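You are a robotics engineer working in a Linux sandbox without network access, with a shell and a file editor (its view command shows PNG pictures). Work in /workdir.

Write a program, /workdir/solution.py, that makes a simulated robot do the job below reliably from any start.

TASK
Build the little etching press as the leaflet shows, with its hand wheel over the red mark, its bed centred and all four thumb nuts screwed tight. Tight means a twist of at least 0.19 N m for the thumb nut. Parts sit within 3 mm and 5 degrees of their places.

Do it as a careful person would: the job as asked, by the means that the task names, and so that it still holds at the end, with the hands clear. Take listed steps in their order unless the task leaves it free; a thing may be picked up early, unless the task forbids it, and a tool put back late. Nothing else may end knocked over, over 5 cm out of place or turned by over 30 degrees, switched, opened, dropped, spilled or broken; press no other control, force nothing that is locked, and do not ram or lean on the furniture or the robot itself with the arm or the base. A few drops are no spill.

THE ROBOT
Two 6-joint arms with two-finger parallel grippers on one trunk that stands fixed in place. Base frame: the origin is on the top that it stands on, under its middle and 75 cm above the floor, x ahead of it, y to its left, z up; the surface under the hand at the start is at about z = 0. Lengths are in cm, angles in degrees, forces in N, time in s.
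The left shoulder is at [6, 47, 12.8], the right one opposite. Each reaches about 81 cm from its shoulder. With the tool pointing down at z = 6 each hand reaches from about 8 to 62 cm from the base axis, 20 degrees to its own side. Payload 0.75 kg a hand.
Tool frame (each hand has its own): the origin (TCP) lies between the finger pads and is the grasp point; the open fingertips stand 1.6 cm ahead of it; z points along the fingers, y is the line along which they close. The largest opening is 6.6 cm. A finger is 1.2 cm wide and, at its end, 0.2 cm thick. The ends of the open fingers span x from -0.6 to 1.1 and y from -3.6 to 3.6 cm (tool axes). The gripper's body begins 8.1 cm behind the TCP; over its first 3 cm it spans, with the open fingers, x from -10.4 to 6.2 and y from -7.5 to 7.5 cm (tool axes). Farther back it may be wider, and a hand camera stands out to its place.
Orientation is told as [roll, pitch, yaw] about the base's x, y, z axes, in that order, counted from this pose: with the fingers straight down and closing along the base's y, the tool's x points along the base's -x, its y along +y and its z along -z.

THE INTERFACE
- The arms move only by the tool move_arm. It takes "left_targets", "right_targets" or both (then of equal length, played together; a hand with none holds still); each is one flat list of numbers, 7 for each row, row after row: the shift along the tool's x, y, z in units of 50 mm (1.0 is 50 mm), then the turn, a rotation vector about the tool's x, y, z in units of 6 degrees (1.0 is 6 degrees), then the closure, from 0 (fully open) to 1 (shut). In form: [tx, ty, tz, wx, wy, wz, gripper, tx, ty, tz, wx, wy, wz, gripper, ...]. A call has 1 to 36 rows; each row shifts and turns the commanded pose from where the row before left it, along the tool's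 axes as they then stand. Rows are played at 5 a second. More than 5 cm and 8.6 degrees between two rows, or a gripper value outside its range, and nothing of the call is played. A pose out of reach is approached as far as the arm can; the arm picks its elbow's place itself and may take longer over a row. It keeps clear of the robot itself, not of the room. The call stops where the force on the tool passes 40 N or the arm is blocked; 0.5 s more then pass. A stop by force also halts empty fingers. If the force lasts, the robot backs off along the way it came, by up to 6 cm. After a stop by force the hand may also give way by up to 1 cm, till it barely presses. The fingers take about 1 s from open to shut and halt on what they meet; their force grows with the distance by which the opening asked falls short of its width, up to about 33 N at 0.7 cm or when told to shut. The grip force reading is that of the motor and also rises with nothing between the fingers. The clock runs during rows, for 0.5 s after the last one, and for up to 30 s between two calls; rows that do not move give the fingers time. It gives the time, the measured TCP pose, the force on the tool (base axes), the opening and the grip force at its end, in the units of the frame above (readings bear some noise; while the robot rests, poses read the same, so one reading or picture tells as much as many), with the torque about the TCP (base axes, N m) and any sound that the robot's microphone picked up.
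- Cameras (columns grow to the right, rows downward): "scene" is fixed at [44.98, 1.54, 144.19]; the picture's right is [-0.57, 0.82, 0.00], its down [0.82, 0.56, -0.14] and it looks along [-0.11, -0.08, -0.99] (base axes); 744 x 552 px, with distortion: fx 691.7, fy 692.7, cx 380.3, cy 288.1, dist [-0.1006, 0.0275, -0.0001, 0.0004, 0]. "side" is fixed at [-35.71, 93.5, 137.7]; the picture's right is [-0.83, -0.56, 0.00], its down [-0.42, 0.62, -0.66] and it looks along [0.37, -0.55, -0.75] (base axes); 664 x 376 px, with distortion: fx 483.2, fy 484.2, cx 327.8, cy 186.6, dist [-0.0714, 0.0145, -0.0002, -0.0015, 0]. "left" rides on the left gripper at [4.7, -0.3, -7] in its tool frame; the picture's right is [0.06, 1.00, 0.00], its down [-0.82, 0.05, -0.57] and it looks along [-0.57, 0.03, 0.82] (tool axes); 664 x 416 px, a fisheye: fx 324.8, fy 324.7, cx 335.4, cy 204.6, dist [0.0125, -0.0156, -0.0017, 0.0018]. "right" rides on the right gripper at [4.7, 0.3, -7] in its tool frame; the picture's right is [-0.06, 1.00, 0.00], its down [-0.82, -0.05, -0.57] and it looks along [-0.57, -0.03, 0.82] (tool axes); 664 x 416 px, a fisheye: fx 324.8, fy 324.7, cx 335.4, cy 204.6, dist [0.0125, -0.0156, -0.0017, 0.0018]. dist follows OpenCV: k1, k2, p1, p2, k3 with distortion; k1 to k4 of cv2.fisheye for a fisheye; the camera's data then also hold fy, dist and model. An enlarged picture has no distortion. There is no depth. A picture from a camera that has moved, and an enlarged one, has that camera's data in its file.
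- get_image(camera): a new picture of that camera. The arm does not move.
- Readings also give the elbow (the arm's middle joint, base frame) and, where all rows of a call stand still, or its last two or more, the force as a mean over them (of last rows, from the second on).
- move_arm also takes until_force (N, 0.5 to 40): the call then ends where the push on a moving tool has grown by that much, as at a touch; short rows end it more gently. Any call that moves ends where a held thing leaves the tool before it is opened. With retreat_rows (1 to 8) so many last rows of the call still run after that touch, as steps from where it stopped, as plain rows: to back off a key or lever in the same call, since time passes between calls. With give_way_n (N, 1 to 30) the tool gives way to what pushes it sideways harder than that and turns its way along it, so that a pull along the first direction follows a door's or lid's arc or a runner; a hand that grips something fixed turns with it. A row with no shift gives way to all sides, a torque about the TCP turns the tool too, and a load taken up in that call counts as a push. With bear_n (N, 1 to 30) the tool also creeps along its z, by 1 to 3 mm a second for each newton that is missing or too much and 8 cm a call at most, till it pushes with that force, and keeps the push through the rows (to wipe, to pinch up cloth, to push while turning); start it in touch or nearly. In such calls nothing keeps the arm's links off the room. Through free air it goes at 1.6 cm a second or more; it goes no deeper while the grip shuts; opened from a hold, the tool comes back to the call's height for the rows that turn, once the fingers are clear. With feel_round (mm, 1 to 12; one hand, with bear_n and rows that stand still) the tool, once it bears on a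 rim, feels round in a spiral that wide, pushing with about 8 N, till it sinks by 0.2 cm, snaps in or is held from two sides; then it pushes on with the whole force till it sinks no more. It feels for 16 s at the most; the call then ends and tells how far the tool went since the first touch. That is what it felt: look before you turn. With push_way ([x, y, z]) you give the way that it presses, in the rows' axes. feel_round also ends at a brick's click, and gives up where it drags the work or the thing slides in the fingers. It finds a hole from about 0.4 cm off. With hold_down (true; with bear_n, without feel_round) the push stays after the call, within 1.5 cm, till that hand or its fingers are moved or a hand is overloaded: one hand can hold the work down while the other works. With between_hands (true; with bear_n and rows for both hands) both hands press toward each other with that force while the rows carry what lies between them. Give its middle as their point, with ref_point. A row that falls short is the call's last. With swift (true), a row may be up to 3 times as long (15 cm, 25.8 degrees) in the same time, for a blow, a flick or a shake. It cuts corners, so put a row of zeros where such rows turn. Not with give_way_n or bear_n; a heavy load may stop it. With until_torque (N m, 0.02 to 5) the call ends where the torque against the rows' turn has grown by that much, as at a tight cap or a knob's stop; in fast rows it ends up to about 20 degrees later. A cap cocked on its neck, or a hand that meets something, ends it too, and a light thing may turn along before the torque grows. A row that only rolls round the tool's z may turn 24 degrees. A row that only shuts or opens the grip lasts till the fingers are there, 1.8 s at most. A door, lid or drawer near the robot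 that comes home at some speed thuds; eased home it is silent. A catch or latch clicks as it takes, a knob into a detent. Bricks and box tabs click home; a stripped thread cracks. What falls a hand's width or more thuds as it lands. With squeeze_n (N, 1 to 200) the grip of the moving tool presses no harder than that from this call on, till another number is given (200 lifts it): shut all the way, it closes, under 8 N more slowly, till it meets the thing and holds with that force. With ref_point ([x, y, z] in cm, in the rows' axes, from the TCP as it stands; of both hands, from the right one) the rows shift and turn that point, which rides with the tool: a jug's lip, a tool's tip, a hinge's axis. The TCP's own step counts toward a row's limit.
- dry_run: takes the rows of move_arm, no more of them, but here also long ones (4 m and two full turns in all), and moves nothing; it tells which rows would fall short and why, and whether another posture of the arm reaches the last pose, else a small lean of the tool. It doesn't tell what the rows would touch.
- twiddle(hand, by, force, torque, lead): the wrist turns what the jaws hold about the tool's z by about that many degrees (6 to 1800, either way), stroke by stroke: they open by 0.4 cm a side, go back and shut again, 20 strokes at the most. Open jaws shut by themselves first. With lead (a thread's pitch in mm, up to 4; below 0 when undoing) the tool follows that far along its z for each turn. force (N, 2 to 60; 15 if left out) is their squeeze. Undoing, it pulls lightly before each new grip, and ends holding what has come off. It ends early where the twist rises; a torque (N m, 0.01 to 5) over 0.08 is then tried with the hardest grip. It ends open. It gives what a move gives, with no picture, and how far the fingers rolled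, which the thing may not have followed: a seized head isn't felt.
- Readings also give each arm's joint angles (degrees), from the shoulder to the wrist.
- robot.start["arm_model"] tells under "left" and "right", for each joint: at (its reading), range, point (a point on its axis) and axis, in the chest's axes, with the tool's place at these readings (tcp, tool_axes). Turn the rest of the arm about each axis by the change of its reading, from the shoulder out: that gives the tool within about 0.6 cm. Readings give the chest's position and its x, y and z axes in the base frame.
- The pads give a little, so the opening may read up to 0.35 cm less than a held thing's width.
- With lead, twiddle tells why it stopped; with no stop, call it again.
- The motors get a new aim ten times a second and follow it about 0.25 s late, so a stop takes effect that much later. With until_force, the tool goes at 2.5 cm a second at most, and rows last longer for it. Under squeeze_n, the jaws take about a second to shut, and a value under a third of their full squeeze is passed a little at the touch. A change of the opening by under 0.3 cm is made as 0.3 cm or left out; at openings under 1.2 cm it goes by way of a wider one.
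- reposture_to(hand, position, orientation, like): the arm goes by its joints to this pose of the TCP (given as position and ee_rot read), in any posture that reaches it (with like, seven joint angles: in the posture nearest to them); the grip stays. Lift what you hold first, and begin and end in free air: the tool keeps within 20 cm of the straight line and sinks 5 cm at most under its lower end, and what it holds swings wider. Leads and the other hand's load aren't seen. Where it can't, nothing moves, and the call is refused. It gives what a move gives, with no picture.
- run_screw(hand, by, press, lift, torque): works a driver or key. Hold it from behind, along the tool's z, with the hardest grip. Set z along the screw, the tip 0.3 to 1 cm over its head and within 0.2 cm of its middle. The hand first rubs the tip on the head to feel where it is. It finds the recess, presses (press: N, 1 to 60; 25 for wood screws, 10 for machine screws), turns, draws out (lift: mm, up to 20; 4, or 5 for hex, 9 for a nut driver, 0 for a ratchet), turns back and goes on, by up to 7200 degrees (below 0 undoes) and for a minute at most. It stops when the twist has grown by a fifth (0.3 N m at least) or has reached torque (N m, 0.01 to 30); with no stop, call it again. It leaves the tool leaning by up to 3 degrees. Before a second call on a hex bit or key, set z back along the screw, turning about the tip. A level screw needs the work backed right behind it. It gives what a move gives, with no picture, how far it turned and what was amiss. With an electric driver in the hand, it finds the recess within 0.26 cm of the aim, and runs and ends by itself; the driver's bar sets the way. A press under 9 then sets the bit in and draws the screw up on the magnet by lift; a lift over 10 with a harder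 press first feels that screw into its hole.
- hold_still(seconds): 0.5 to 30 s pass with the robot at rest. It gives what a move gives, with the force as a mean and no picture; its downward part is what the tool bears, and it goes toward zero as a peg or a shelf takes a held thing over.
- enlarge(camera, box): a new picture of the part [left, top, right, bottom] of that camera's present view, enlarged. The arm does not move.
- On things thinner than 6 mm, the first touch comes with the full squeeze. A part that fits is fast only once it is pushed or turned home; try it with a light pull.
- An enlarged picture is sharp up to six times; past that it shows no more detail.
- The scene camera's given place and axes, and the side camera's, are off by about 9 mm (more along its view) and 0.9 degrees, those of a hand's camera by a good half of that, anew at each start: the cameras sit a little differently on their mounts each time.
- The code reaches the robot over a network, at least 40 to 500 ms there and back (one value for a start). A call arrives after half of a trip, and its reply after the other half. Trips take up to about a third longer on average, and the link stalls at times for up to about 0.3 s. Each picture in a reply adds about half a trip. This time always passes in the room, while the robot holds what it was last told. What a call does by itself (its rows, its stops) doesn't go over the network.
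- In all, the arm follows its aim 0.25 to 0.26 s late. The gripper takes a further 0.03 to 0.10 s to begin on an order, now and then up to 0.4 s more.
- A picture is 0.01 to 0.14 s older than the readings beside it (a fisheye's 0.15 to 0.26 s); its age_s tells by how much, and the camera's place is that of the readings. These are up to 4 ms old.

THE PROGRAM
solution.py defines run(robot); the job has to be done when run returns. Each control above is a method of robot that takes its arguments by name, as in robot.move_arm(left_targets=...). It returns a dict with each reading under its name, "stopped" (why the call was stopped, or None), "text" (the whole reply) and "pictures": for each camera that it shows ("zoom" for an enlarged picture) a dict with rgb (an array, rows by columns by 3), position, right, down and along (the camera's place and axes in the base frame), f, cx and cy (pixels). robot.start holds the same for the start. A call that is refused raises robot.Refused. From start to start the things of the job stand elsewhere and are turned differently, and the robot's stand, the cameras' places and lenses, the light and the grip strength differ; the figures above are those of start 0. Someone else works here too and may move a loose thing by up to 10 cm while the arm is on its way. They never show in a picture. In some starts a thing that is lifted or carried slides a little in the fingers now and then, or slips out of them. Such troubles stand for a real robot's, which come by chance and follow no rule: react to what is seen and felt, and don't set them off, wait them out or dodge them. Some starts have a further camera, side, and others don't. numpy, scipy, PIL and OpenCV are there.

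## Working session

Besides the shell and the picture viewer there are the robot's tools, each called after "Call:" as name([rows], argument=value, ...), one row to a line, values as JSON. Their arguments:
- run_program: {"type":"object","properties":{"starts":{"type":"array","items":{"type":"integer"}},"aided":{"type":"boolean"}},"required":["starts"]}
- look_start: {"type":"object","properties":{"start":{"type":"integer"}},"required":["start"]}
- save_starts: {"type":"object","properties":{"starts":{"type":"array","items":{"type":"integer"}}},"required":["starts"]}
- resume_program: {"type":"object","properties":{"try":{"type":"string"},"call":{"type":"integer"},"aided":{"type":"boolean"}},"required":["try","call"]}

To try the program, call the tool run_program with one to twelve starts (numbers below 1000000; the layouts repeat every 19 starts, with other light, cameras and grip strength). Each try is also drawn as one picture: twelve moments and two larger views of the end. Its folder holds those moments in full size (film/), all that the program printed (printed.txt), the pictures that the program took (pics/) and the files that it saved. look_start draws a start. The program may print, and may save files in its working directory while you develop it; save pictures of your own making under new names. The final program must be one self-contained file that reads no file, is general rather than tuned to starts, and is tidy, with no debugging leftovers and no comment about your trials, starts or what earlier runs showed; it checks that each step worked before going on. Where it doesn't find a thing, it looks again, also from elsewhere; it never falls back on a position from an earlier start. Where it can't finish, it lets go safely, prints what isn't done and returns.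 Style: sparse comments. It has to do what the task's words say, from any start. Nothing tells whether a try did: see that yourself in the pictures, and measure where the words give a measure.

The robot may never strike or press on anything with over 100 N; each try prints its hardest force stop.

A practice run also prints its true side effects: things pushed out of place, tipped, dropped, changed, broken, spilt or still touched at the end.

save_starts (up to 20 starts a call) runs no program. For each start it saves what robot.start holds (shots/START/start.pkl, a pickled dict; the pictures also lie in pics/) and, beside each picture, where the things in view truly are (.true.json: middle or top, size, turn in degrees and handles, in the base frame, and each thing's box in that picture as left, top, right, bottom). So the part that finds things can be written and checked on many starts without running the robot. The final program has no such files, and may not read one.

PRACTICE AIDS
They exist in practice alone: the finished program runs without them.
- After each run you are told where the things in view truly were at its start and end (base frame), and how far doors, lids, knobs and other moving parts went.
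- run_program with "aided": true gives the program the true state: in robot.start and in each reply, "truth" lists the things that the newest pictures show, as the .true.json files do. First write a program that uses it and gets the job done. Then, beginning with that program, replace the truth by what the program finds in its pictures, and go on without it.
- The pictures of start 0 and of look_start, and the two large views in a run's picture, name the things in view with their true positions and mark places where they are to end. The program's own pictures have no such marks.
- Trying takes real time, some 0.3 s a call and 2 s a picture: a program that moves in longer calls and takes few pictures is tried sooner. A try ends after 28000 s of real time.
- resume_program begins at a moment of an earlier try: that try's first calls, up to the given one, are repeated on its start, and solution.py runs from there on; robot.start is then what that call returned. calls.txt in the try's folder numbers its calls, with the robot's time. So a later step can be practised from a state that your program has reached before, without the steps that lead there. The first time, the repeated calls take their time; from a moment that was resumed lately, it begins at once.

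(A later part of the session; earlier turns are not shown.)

Call:
run_program(starts=[21,22,44,32,36,7,8,10,11,12], aided=true)

```text
start 21: the program ran to its end; ended at 1807 s after 1268 calls; force stops 0; side effects: none; picture: runs/020_start21/film.png
truly, at the start (base frame, cm): bearing block middle [22.2, 11.7, 2.3], turned 76.0 degrees; bearing block middle [45.3, 14.7, 2.3], turned 37.0 degrees; bearing block middle [27.6, 24.4, 2.3], turned 71.0 degrees; bearing block middle [51.4, 31.8, 2.0], turned 139.0 degrees; lower press roller middle [37.9, 17.0, 2.6], turned 180.0 degrees; thin bed roller middle [35.8, 32.0, 2.0], turned 180.0 degrees; thin bed roller middle [41.8, 32.0, 2.0], turned 180.0 degrees; spacer sleeve middle [18.1, -24.8, 0.7], turned 25.0 degrees; spacer sleeve middle [18.7, -33.1, 0.7], turned 66.0 degrees; spacer sleeve middle [12.1, -34.5, 0.7], turned 87.0 degrees; press bed middle [22.9, -14.9, 1.4], turned -81.0 degrees; top press roller middle [39.9, -31.6, 3.9], turned -180.0 degrees; bridge bar middle [27.1, 35.5, 1.3], turned 107.0 degrees; bridge bar middle [27.4, 49.3, 0.5], turned -106.0 degrees; thumb nut middle [48.6, -32.9, 1.7], turned 163.0 degrees; thumb nut middle [33.5, -29.9, 1.7], turned -153.0 degrees
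truly, at the end (base frame, cm): bearing block middle [33.2, 2.4, 3.5], turned -97.0 degrees; bearing block middle [31.9, -7.7, 7.9], turned 83.0 degrees; bearing block middle [31.9, -7.7, 3.5], turned 83.0 degrees; bearing block middle [33.1, 2.3, 7.9], turned 83.0 degrees; lower press roller middle [32.5, -2.6, 4.3], turned 173.0 degrees; thin bed roller middle [25.2, -1.7, 5.0], turned 173.0 degrees; thin bed roller middle [40.0, -3.7, 5.0], turned -7.0 degrees; spacer sleeve middle [29.0, -7.3, 5.7], turned 111.0 degrees; spacer sleeve middle [35.0, -8.0, 5.7], turned -42.0 degrees; spacer sleeve middle [30.2, 2.6, 5.7], turned -134.0 degrees; spacer sleeve middle [36.2, 2.0, 5.7], turned -85.0 degrees; press bed middle [32.6, -2.6, 6.4], turned 83.0 degrees; top press roller middle [32.4, -4.3, 8.7], turned 173.0 degrees; bridge bar middle [31.9, -7.7, 9.9], turned -97.0 degrees; bridge bar middle [33.2, 2.3, 9.9], turned 83.0 degrees; thumb nut middle [35.0, -8.0, 11.2], turned -29.0 degrees

start 22: the program ran to its end; ended at 2341 s after 1297 calls; force stops 0; side effects: none; picture: runs/020_start22/film.png
truly, at the start (base frame, cm): bearing block middle [30.7, 24.5, 2.3], turned 32.0 degrees; bearing block middle [20.3, 21.1, 2.1], turned 43.0 degrees; bearing block middle [48.2, 15.0, 2.3], turned -27.0 degrees; bearing block middle [47.1, 28.8, 2.3], turned -23.0 degrees; lower press roller middle [37.8, 17.0, 2.6], turned -180.0 degrees; thin bed roller middle [35.8, 32.0, 2.0], turned -180.0 degrees; thin bed roller middle [41.8, 32.0, 2.0], turned -180.0 degrees; spacer sleeve middle [46.5, 1.2, 1.5], turned 90.0 degrees; spacer sleeve middle [47.8, -31.3, 1.5], turned -174.0 degrees; spacer sleeve middle [7.0, -32.0, 0.7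], turned -85.0 degrees; spacer sleeve middle [20.7, -32.9, 0.7], turned -91.0 degrees; press bed middle [36.6, -15.2, 1.4], turned -94.0 degrees; top press roller middle [39.9, -31.6, 3.9], turned -180.0 degrees; bridge bar middle [27.6, 33.3, 1.3], turned 77.0 degrees; bridge bar middle [28.0, 41.9, 1.0], turned 157.0 degrees; thumb nut middle [33.8, -23.2, 1.7], turned -120.0 degrees
truly, at the end (base frame, cm): bearing block middle [32.3, 4.1, 7.9], turned -89.0 degrees; bearing block middle [32.6, -6.0, 7.9], turned 91.0 degrees; bearing block middle [32.6, -6.0, 3.5], turned 91.0 degrees; bearing block middle [32.4, 4.1, 3.5], turned 91.0 degrees; lower press roller middle [32.5, -1.0, 4.3], turned -179.0 degrees; thin bed roller middle [25.0, -1.1, 5.0], turned 2.0 degrees; thin bed roller middle [40.0, -0.8, 5.0], turned -178.0 degrees; spacer sleeve middle [29.4, 4.0, 5.7], turned -23.0 degrees; spacer sleeve middle [29.6, -6.0, 5.7], turned 88.0 degrees; spacer sleeve middle [35.6, -5.8, 5.7], turned -8.0 degrees; spacer sleeve middle [35.3, 4.2, 5.7], turned -110.0 degrees; press bed middle [32.7, -1.0, 6.4], turned 91.0 degrees; top press roller middle [32.5, -2.7, 8.7], turned -178.0 degrees; bridge bar middle [32.5, -6.0, 9.9], turned 91.0 degrees; bridge bar middle [32.3, 4.0, 9.9], turned -89.0 degrees; thumb nut middle [29.3, 4.0, 11.2], turned -121.0 degrees

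start 44: the program ran to its end; ended at 1897 s after 1173 calls; force stops 0; side effects: none; picture: runs/020_start44/film.png
truly, at the start (base frame, cm): bearing block middle [27.3, 15.0, 2.3], turned -27.0 degrees; bearing block middle [22.0, 25.1, 2.3], turned -91.0 degrees; bearing block middle [46.8, 4.2, 2.3], turned -4.0 degrees; bearing block middle [47.4, 14.1, 2.3], turned -30.0 degrees; lower press roller middle [37.8, 17.0, 2.6], turned -180.0 degrees; thin bed roller middle [35.8, 32.0, 2.0], turned -180.0 degrees; thin bed roller middle [41.8, 32.0, 2.0], turned -180.0 degrees; spacer sleeve middle [27.2, -21.6, 1.5], turned 164.0 degrees; spacer sleeve middle [45.3, -28.6, 1.5], turned -125.0 degrees; spacer sleeve middle [24.5, -42.1, 1.5], turned 69.0 degrees; spacer sleeve middle [5.7, -35.6, 0.7], turned -35.0 degrees; press bed middle [33.3, -16.3, 1.4], turned -90.0 degrees; top press roller middle [39.9, -31.6, 3.9], turned -180.0 degrees; bridge bar middle [34.9, 46.9, 0.5], turned 95.0 degrees; bridge bar middle [28.7, 33.3, 1.3], turned 103.0 degrees; thumb nut middle [18.7, -27.9, 0.9], turned 106.0 degrees
truly, at the end (base frame, cm): bearing block middle [32.6, -6.4, 7.9], turned -91.0 degrees; bearing block middle [32.6, -6.5, 3.5], turned 89.0 degrees; bearing block middle [32.7, 3.5, 7.9], turned 89.0 degrees; bearing block middle [32.7, 3.6, 3.5], turned 89.0 degrees; lower press roller middle [32.7, -1.4, 4.3], turned 179.0 degrees; thin bed roller middle [25.2, -1.4, 5.0], turned -1.0 degrees; thin bed roller middle [40.1, -1.5, 5.0], turned 179.0 degrees; spacer sleeve middle [35.6, -6.4, 5.7], turned 101.0 degrees; spacer sleeve middle [29.8, 3.6, 5.7], turned 150.0 degrees; spacer sleeve middle [29.5, -6.4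, 5.7], turned 54.0 degrees; spacer sleeve middle [35.7, 3.5, 5.7], turned 164.0 degrees; press bed middle [32.8, -1.4, 6.4], turned 89.0 degrees; top press roller middle [32.6, -3.1, 8.7], turned 179.0 degrees; bridge bar middle [32.5, -6.5, 9.9], turned 89.0 degrees; bridge bar middle [32.8, 3.5, 9.9], turned 89.0 degrees; thumb nut middle [29.7, 3.6, 11.2], turned -82.0 degrees

start 32: the program ran to its end; ended at 1853 s after 1235 calls; force stops 0; side effects: none; picture: runs/020_start32/film.png
truly, at the start (base frame, cm): bearing block middle [13.7, 14.5, 1.5], turned -16.0 degrees; bearing block middle [42.3, 39.0, 2.3], turned 35.0 degrees; bearing block middle [23.1, 17.2, 2.3], turned -61.0 degrees; bearing block middle [17.8, 24.1, 2.3], turned -86.0 degrees; lower press roller middle [32.9, 17.0, 2.6], turned -180.0 degrees; thin bed roller middle [30.8, 32.0, 2.0], turned -180.0 degrees; thin bed roller middle [36.8, 32.0, 2.0], turned -180.0 degrees; spacer sleeve middle [35.4, -45.4, 0.7], turned 2.0 degrees; spacer sleeve middle [13.8, -22.4, 0.7], turned 166.0 degrees; spacer sleeve middle [17.8, -45.2, 0.7], turned -72.0 degrees; spacer sleeve middle [13.5, -37.0, 0.7], turned -175.0 degrees; press bed middle [25.5, -15.1, 1.4], turned 100.0 degrees; top press roller middle [34.9, -31.6, 3.9], turned -180.0 degrees; bridge bar middle [22.3, 31.5, 1.3], turned -90.0 degrees; bridge bar middle [27.6, 41.0, 1.1], turned 50.0 degrees; thumb nut middle [41.5, -16.7, 1.7], turned -48.0 degrees
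truly, at the end (base frame, cm): bearing block middle [27.8, -6.5, 3.5], turned 90.0 degrees; bearing block middle [27.8, 3.6, 7.9], turned 90.0 degrees; bearing block middle [27.8, -6.6, 7.9], turned -90.0 degrees; bearing block middle [27.8, 3.6, 3.5], turned -90.0 degrees; lower press roller middle [27.8, -1.4, 4.3], turned 0.0 degrees; thin bed roller middle [20.3, -1.5, 5.0], turned 0.0 degrees; thin bed roller middle [35.3, -1.6, 5.0], turned 0.0 degrees; spacer sleeve middle [24.8, -6.5, 5.7], turned -178.0 degrees; spacer sleeve middle [24.8, 3.5, 5.7], turned 65.0 degrees; spacer sleeve middle [30.8, 3.5, 5.7], turned -159.0 degrees; spacer sleeve middle [30.8, -6.5, 5.7], turned -40.0 degrees; press bed middle [27.7, -1.5, 6.4], turned -90.0 degrees; top press roller middle [27.7, -3.3, 8.7], turned -180.0 degrees; bridge bar middle [27.8, 3.5, 9.9], turned 89.0 degrees; bridge bar middle [27.8, -6.6, 9.9], turned -90.0 degrees; thumb nut middle [24.8, 3.5, 11.2], turned -143.0 degrees

start 36: the program ran to its end; ended at 2095 s after 1399 calls; force stops 0; side effects: none; picture: runs/020_start36/film.png
truly, at the start (base frame, cm): bearing block middle [51.4, 21.5, 2.1], turned 49.0 degrees; bearing block middle [44.7, 37.1, 0.9], turned -82.0 degrees; bearing block middle [29.7, 10.8, 2.3], turned -76.0 degrees; bearing block middle [27.3, 21.5, 2.3], turned -90.0 degrees; lower press roller middle [37.9, 12.0, 2.6], turned -180.0 degrees; thin bed roller middle [35.8, 27.0, 2.0], turned -180.0 degrees; thin bed roller middle [41.8, 27.0, 2.0], turned -180.0 degrees; spacer sleeve middle [23.4, -32.2, 1.5], turned 138.0 degrees; spacer sleeve middle [51.2, -29.5, 0.7], turned 92.0 degrees; spacer sleeve middle [19.2, -43.9, 0.7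], turned 65.0 degrees; spacer sleeve middle [20.1, -38.4, 0.7], turned -95.0 degrees; press bed middle [34.3, -19.2, 1.4], turned 95.0 degrees; top press roller middle [39.9, -36.6, 3.9], turned -180.0 degrees; bridge bar middle [27.3, 26.5, 1.3], turned -90.0 degrees; bridge bar middle [27.0, 35.8, 1.1], turned 146.0 degrees; thumb nut middle [18.1, -15.7, 0.9], turned 106.0 degrees
truly, at the end (base frame, cm): bearing block middle [32.7, -1.5, 3.5], turned 91.0 degrees; bearing block middle [32.8, -1.5, 7.9], turned -90.0 degrees; bearing block middle [32.8, -11.6, 7.9], turned 90.0 degrees; bearing block middle [32.7, -11.6, 3.5], turned 90.0 degrees; lower press roller middle [32.7, -6.7, 4.3], turned 180.0 degrees; thin bed roller middle [25.3, -6.5, 5.0], turned 0.0 degrees; thin bed roller middle [40.3, -6.6, 5.0], turned 0.0 degrees; spacer sleeve middle [29.8, -11.6, 5.7], turned -86.0 degrees; spacer sleeve middle [35.8, -11.5, 5.7], turned 68.0 degrees; spacer sleeve middle [29.7, -1.6, 5.7], turned -129.0 degrees; spacer sleeve middle [35.8, -1.5, 5.7], turned -158.0 degrees; press bed middle [33.0, -6.5, 6.4], turned -90.0 degrees; top press roller middle [32.8, -8.3, 8.7], turned 180.0 degrees; bridge bar middle [32.7, -11.6, 9.9], turned -90.0 degrees; bridge bar middle [32.7, -1.6, 9.9], turned 89.0 degrees; thumb nut middle [29.8, -1.5, 11.2], turned 177.0 degrees

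start 7: the program ran to its end; ended at 1971 s after 1224 calls; force stops 0; side effects: none; picture: runs/020_start7/film.png
truly, at the start (base frame, cm): bearing block middle [18.2, 25.7, 1.5], turned -18.0 degrees; bearing block middle [18.1, 4.8, 1.5], turned 165.0 degrees; bearing block middle [40.6, 42.3, 1.5], turned -83.0 degrees; bearing block middle [50.7, 27.8, 2.1], turned 41.0 degrees; lower press roller middle [37.9, 17.0, 2.6], turned 180.0 degrees; thin bed roller middle [35.8, 32.0, 2.0], turned 180.0 degrees; thin bed roller middle [41.8, 32.0, 2.0], turned 180.0 degrees; spacer sleeve middle [46.7, -18.1, 1.5], turned -37.0 degrees; spacer sleeve middle [48.3, -38.0, 1.5], turned -165.0 degrees; spacer sleeve middle [18.7, -39.7, 0.7], turned 57.0 degrees; spacer sleeve middle [17.2, -33.5, 0.7], turned 94.0 degrees; press bed middle [33.3, -16.3, 1.4], turned -90.0 degrees; top press roller middle [39.9, -31.6, 3.9], turned -180.0 degrees; bridge bar middle [27.3, 31.5, 1.3], turned -90.0 degrees; bridge bar middle [27.3, 36.5, 1.3], turned -90.0 degrees; thumb nut middle [30.3, -23.7, 1.7], turned -90.0 degrees
truly, at the end (base frame, cm): bearing block middle [32.5, -7.0, 7.9], turned -92.0 degrees; bearing block middle [32.5, -7.0, 3.5], turned -92.0 degrees; bearing block middle [32.8, 3.1, 3.5], turned 88.0 degrees; bearing block middle [33.0, 3.1, 7.9], turned 88.0 degrees; lower press roller middle [32.7, -2.0, 4.3], turned 178.0 degrees; thin bed roller middle [40.2, -2.2, 5.0], turned -2.0 degrees; thin bed roller middle [25.2, -1.6, 5.0], turned -3.0 degrees; spacer sleeve middle [35.5, -7.1, 5.7], turned 133.0 degrees; spacer sleeve middle [29.5, -6.8, 5.7], turned 0.0 degrees; spacer sleeve middle [35.9, 2.9, 5.7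], turned -144.0 degrees; spacer sleeve middle [29.9, 3.2, 5.7], turned -89.0 degrees; press bed middle [32.8, -2.0, 6.4], turned 88.0 degrees; top press roller middle [32.7, -3.7, 8.7], turned 177.0 degrees; bridge bar middle [32.5, -7.0, 9.9], turned -92.0 degrees; bridge bar middle [33.0, 3.0, 9.9], turned -92.0 degrees; thumb nut middle [29.5, -6.8, 11.2], turned -144.0 degrees

start 8: the program ran to its end; ended at 1817 s after 1202 calls; force stops 0; side effects: none; picture: runs/020_start8/film.png
truly, at the start (base frame, cm): bearing block middle [27.3, 6.5, 2.3], turned -90.0 degrees; bearing block middle [27.3, 11.5, 2.3], turned -90.0 degrees; bearing block middle [25.6, 15.5, 2.3], turned -88.0 degrees; bearing block middle [45.6, 16.3, 2.3], turned 174.0 degrees; lower press roller middle [37.9, 12.0, 2.6], turned -180.0 degrees; thin bed roller middle [35.8, 27.0, 2.0], turned -180.0 degrees; thin bed roller middle [41.8, 27.0, 2.0], turned -180.0 degrees; spacer sleeve middle [18.6, -8.5, 0.7], turned -165.0 degrees; spacer sleeve middle [18.6, -15.9, 0.7], turned 171.0 degrees; spacer sleeve middle [24.3, -46.3, 1.5], turned -138.0 degrees; spacer sleeve middle [18.2, -50.0, 0.7], turned -130.0 degrees; press bed middle [40.8, -19.9, 1.4], turned -97.0 degrees; top press roller middle [39.9, -36.6, 3.9], turned -180.0 degrees; bridge bar middle [35.0, 37.2, 0.5], turned 90.0 degrees; bridge bar middle [27.0, 27.0, 1.3], turned -105.0 degrees; thumb nut middle [47.3, -10.0, 1.7], turned 160.0 degrees
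truly, at the end (base frame, cm): bearing block middle [32.8, -11.6, 3.5], turned 90.0 degrees; bearing block middle [32.8, -11.6, 7.9], turned 90.0 degrees; bearing block middle [32.7, -1.6, 7.9], turned 90.0 degrees; bearing block middle [32.8, -1.5, 3.5], turned -90.0 degrees; lower press roller middle [32.8, -6.5, 4.3], turned 180.0 degrees; thin bed roller middle [25.2, -6.5, 5.0], turned 0.0 degrees; thin bed roller middle [40.2, -6.5, 5.0], turned -180.0 degrees; spacer sleeve middle [29.7, -1.6, 5.7], turned -37.0 degrees; spacer sleeve middle [35.7, -11.5, 5.7], turned -48.0 degrees; spacer sleeve middle [29.7, -11.6, 5.7], turned -140.0 degrees; spacer sleeve middle [35.8, -1.5, 5.7], turned 155.0 degrees; press bed middle [32.7, -6.6, 6.4], turned -90.0 degrees; top press roller middle [32.8, -8.3, 8.7], turned -180.0 degrees; bridge bar middle [32.7, -11.6, 9.9], turned -90.0 degrees; bridge bar middle [32.7, -1.5, 9.9], turned -90.0 degrees; thumb nut middle [35.7, -11.5, 11.2], turned -171.0 degrees

start 10: the program ran to its end; ended at 1775 s after 1179 calls; force stops 0; side effects: none; picture: runs/020_start10/film.png
truly, at the start (base frame, cm): bearing block middle [18.0, 22.1, 1.5], turned 32.0 degrees; bearing block middle [45.0, 17.6, 2.3], turned -31.0 degrees; bearing block middle [46.6, -2.3, 2.3], turned 12.0 degrees; bearing block middle [29.3, 15.7, 2.3], turned 112.0 degrees; lower press roller middle [37.8, 17.0, 2.6], turned -180.0 degrees; thin bed roller middle [35.8, 32.0, 2.0], turned -180.0 degrees; thin bed roller middle [41.8, 32.0, 2.0], turned -180.0 degrees; spacer sleeve middle [18.2, -5.8, 0.7], turned 109.0 degrees; spacer sleeve middle [43.3, -16.8, 1.5], turned -58.0 degrees; spacer sleeve middle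 [11.4, -32.7, 0.7], turned -92.0 degrees; spacer sleeve middle [7.3, -33.9, 0.7], turned 118.0 degrees; press bed middle [29.6, -17.1, 1.4], turned -93.0 degrees; top press roller middle [39.9, -31.6, 3.9], turned -180.0 degrees; bridge bar middle [27.3, 31.5, 1.3], turned -90.0 degrees; bridge bar middle [31.6, 49.1, 0.5], turned 69.0 degrees; thumb nut middle [43.9, -45.4, 0.9], turned 99.0 degrees
truly, at the end (base frame, cm): bearing block middle [32.8, -6.5, 7.9], turned -90.0 degrees; bearing block middle [32.7, 3.6, 7.9], turned 90.0 degrees; bearing block middle [32.8, -6.4, 3.5], turned -89.0 degrees; bearing block middle [32.8, 3.6, 3.5], turned -90.0 degrees; lower press roller middle [32.8, -1.4, 4.3], turned 180.0 degrees; thin bed roller middle [40.2, -1.6, 5.0], turned 0.0 degrees; thin bed roller middle [25.2, -1.4, 5.0], turned -180.0 degrees; spacer sleeve middle [29.7, 3.6, 5.7], turned -119.0 degrees; spacer sleeve middle [29.8, -6.4, 5.7], turned 83.0 degrees; spacer sleeve middle [35.7, -6.4, 5.7], turned 49.0 degrees; spacer sleeve middle [35.8, 3.5, 5.7], turned -147.0 degrees; press bed middle [32.7, -1.5, 6.4], turned 89.0 degrees; top press roller middle [32.7, -3.2, 8.7], turned -180.0 degrees; bridge bar middle [32.7, 3.5, 9.9], turned 90.0 degrees; bridge bar middle [32.7, -6.5, 9.9], turned -90.0 degrees; thumb nut middle [35.8, 3.6, 11.2], turned 40.0 degrees

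start 11: the program ran to its end; ended at 1021 s after 556 calls; force stops 0; side effects: none; picture: runs/020_start11/film.png
truly, at the start (base frame, cm): bearing block middle [49.5, 5.8, 2.3], turned 6.0 degrees; bearing block middle [47.7, 16.1, 2.3], turned -118.0 degrees; bearing block middle [24.1, 16.4, 2.3], turned 54.0 degrees; bearing block middle [47.5, 32.4, 2.3], turned 39.0 degrees; lower press roller middle [37.9, 12.0, 2.6], turned -180.0 degrees; thin bed roller middle [35.8, 27.0, 2.0], turned -180.0 degrees; thin bed roller middle [41.8, 27.0, 2.0], turned -180.0 degrees; spacer sleeve middle [28.6, 3.5, 1.5], turned 68.0 degrees; spacer sleeve middle [47.8, -21.1, 1.5], turned 176.0 degrees; spacer sleeve middle [23.3, -49.2, 0.7], turned 148.0 degrees; spacer sleeve middle [18.3, -46.6, 0.7], turned -49.0 degrees; press bed middle [22.5, -28.8, 1.4], turned -10.0 degrees; top press roller middle [39.9, -36.6, 3.9], turned -180.0 degrees; bridge bar middle [27.3, 26.5, 1.3], turned -90.0 degrees; bridge bar middle [28.5, 36.7, 0.5], turned 98.0 degrees; thumb nut middle [49.6, -30.8, 1.7], turned 66.0 degrees
truly, at the end (base frame, cm): bearing block middle [49.5, 5.8, 2.3], turned 6.0 degrees; bearing block middle [47.7, 16.1, 2.3], turned -118.0 degrees; bearing block middle [32.8, -11.6, 3.5], turned 90.0 degrees; bearing block middle [32.7, -1.4, 3.5], turned 90.0 degrees; lower press roller middle [32.8, -6.4, 4.3], turned 180.0 degrees; thin bed roller middle [36.5, 25.7, 2.5], turned -111.0 degrees; thin bed roller middle [25.3, -6.6, 5.0], turned 180.0 degrees; spacer sleeve middle [28.6, 3.5, 1.5], turned 68.0 degrees; spacer sleeve middle [47.8, -21.1, 1.5], turned 176.0 degrees; spacer sleeve middle [23.3, -49.2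, 0.7], turned 148.0 degrees; spacer sleeve middle [18.3, -46.6, 0.7], turned -49.0 degrees; press bed middle [22.5, -28.8, 1.4], turned -10.0 degrees; top press roller middle [39.9, -36.6, 3.9], turned -180.0 degrees; bridge bar middle [27.3, 26.5, 1.3], turned -90.0 degrees; bridge bar middle [28.5, 36.7, 0.5], turned 98.0 degrees; thumb nut middle [49.6, -30.8, 1.7], turned 66.0 degrees
Not finished: no thin roller was found that the fingers can take. Not in place: thin roller, sleeve, sleeve, sleeve, sleeve, bed, bearing block, bearing block, top roller, bridge bar, bridge bar, thumb nut, thumb nut, thumb nut, thumb nut. Nuts not tight: 4.

start 12: the program ran to its end; ended at 1701 s after 1175 calls; force stops 0; side effects: none; picture: runs/020_start12/film.png
truly, at the start (base frame, cm): bearing block middle [27.1, 16.2, 2.3], turned 171.0 degrees; bearing block middle [47.3, 30.9, 2.3], turned -157.0 degrees; bearing block middle [18.0, 23.0, 1.9], turned 66.0 degrees; bearing block middle [46.4, 20.2, 2.3], turned -45.0 degrees; lower press roller middle [37.9, 17.0, 2.6], turned -180.0 degrees; thin bed roller middle [35.8, 32.0, 2.0], turned -180.0 degrees; thin bed roller middle [41.8, 32.0, 2.0], turned -180.0 degrees; spacer sleeve middle [29.6, -28.2, 1.5], turned 176.0 degrees; spacer sleeve middle [31.8, -24.6, 1.5], turned 162.0 degrees; spacer sleeve middle [25.4, -40.2, 1.5], turned 111.0 degrees; spacer sleeve middle [18.0, -35.6, 0.7], turned -10.0 degrees; press bed middle [33.3, -16.3, 1.4], turned -90.0 degrees; top press roller middle [39.9, -31.6, 3.9], turned -180.0 degrees; bridge bar middle [29.0, 28.6, 1.3], turned 106.0 degrees; bridge bar middle [27.8, 40.2, 1.2], turned 6.0 degrees; thumb nut middle [48.2, -12.2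, 1.7], turned 159.0 degrees
truly, at the end (base frame, cm): bearing block middle [32.5, -6.2, 3.5], turned -91.0 degrees; bearing block middle [32.6, -6.3, 7.9], turned -90.0 degrees; bearing block middle [32.7, 3.8, 7.9], turned 89.0 degrees; bearing block middle [32.6, 3.8, 3.5], turned 90.0 degrees; lower press roller middle [32.6, -1.1, 4.3], turned 180.0 degrees; thin bed roller middle [25.1, -1.2, 5.0], turned 179.0 degrees; thin bed roller middle [40.1, -1.5, 5.0], turned -1.0 degrees; spacer sleeve middle [29.6, -6.2, 5.7], turned 42.0 degrees; spacer sleeve middle [29.6, 3.8, 5.7], turned -70.0 degrees; spacer sleeve middle [35.6, -6.2, 5.7], turned -144.0 degrees; spacer sleeve middle [35.7, 3.7, 5.7], turned -174.0 degrees; press bed middle [32.8, -1.2, 6.4], turned -90.0 degrees; top press roller middle [32.6, -3.0, 8.7], turned 180.0 degrees; bridge bar middle [32.6, -6.3, 9.9], turned -91.0 degrees; bridge bar middle [32.7, 3.8, 9.9], turned -91.0 degrees; thumb nut middle [35.6, -6.3, 11.2], turned 159.0 degrees
```

```bash
cd /workdir; ls; ls runs | tail -30; wc -l src/*.py
```

```text
dev
pics
runs
shots
solution.py
src
src_v1
src_v2
src_v3
start0
tab.py
016_start3
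017_start0
017_start1
017_start13
017_start17
017_start2
017_start4
017_start6
017_start9
018_start0
018_start1
018_start13
018_start17
018_start2
018_start3
018_start4
018_start5
018_start6
018_start9
019_start6
020_start10
020_start11
020_start12
020_start21
020_start22
020_start32
020_start36
020_start44
020_start7
020_start8
  201 src/10_geom.py
  201 src/20_shapes.py
  243 src/30_vision.py
  185 src/35_find.py
  254 src/40_arm.py
  307 src/50_plan.py
  545 src/60_job.py
 1936 total
```

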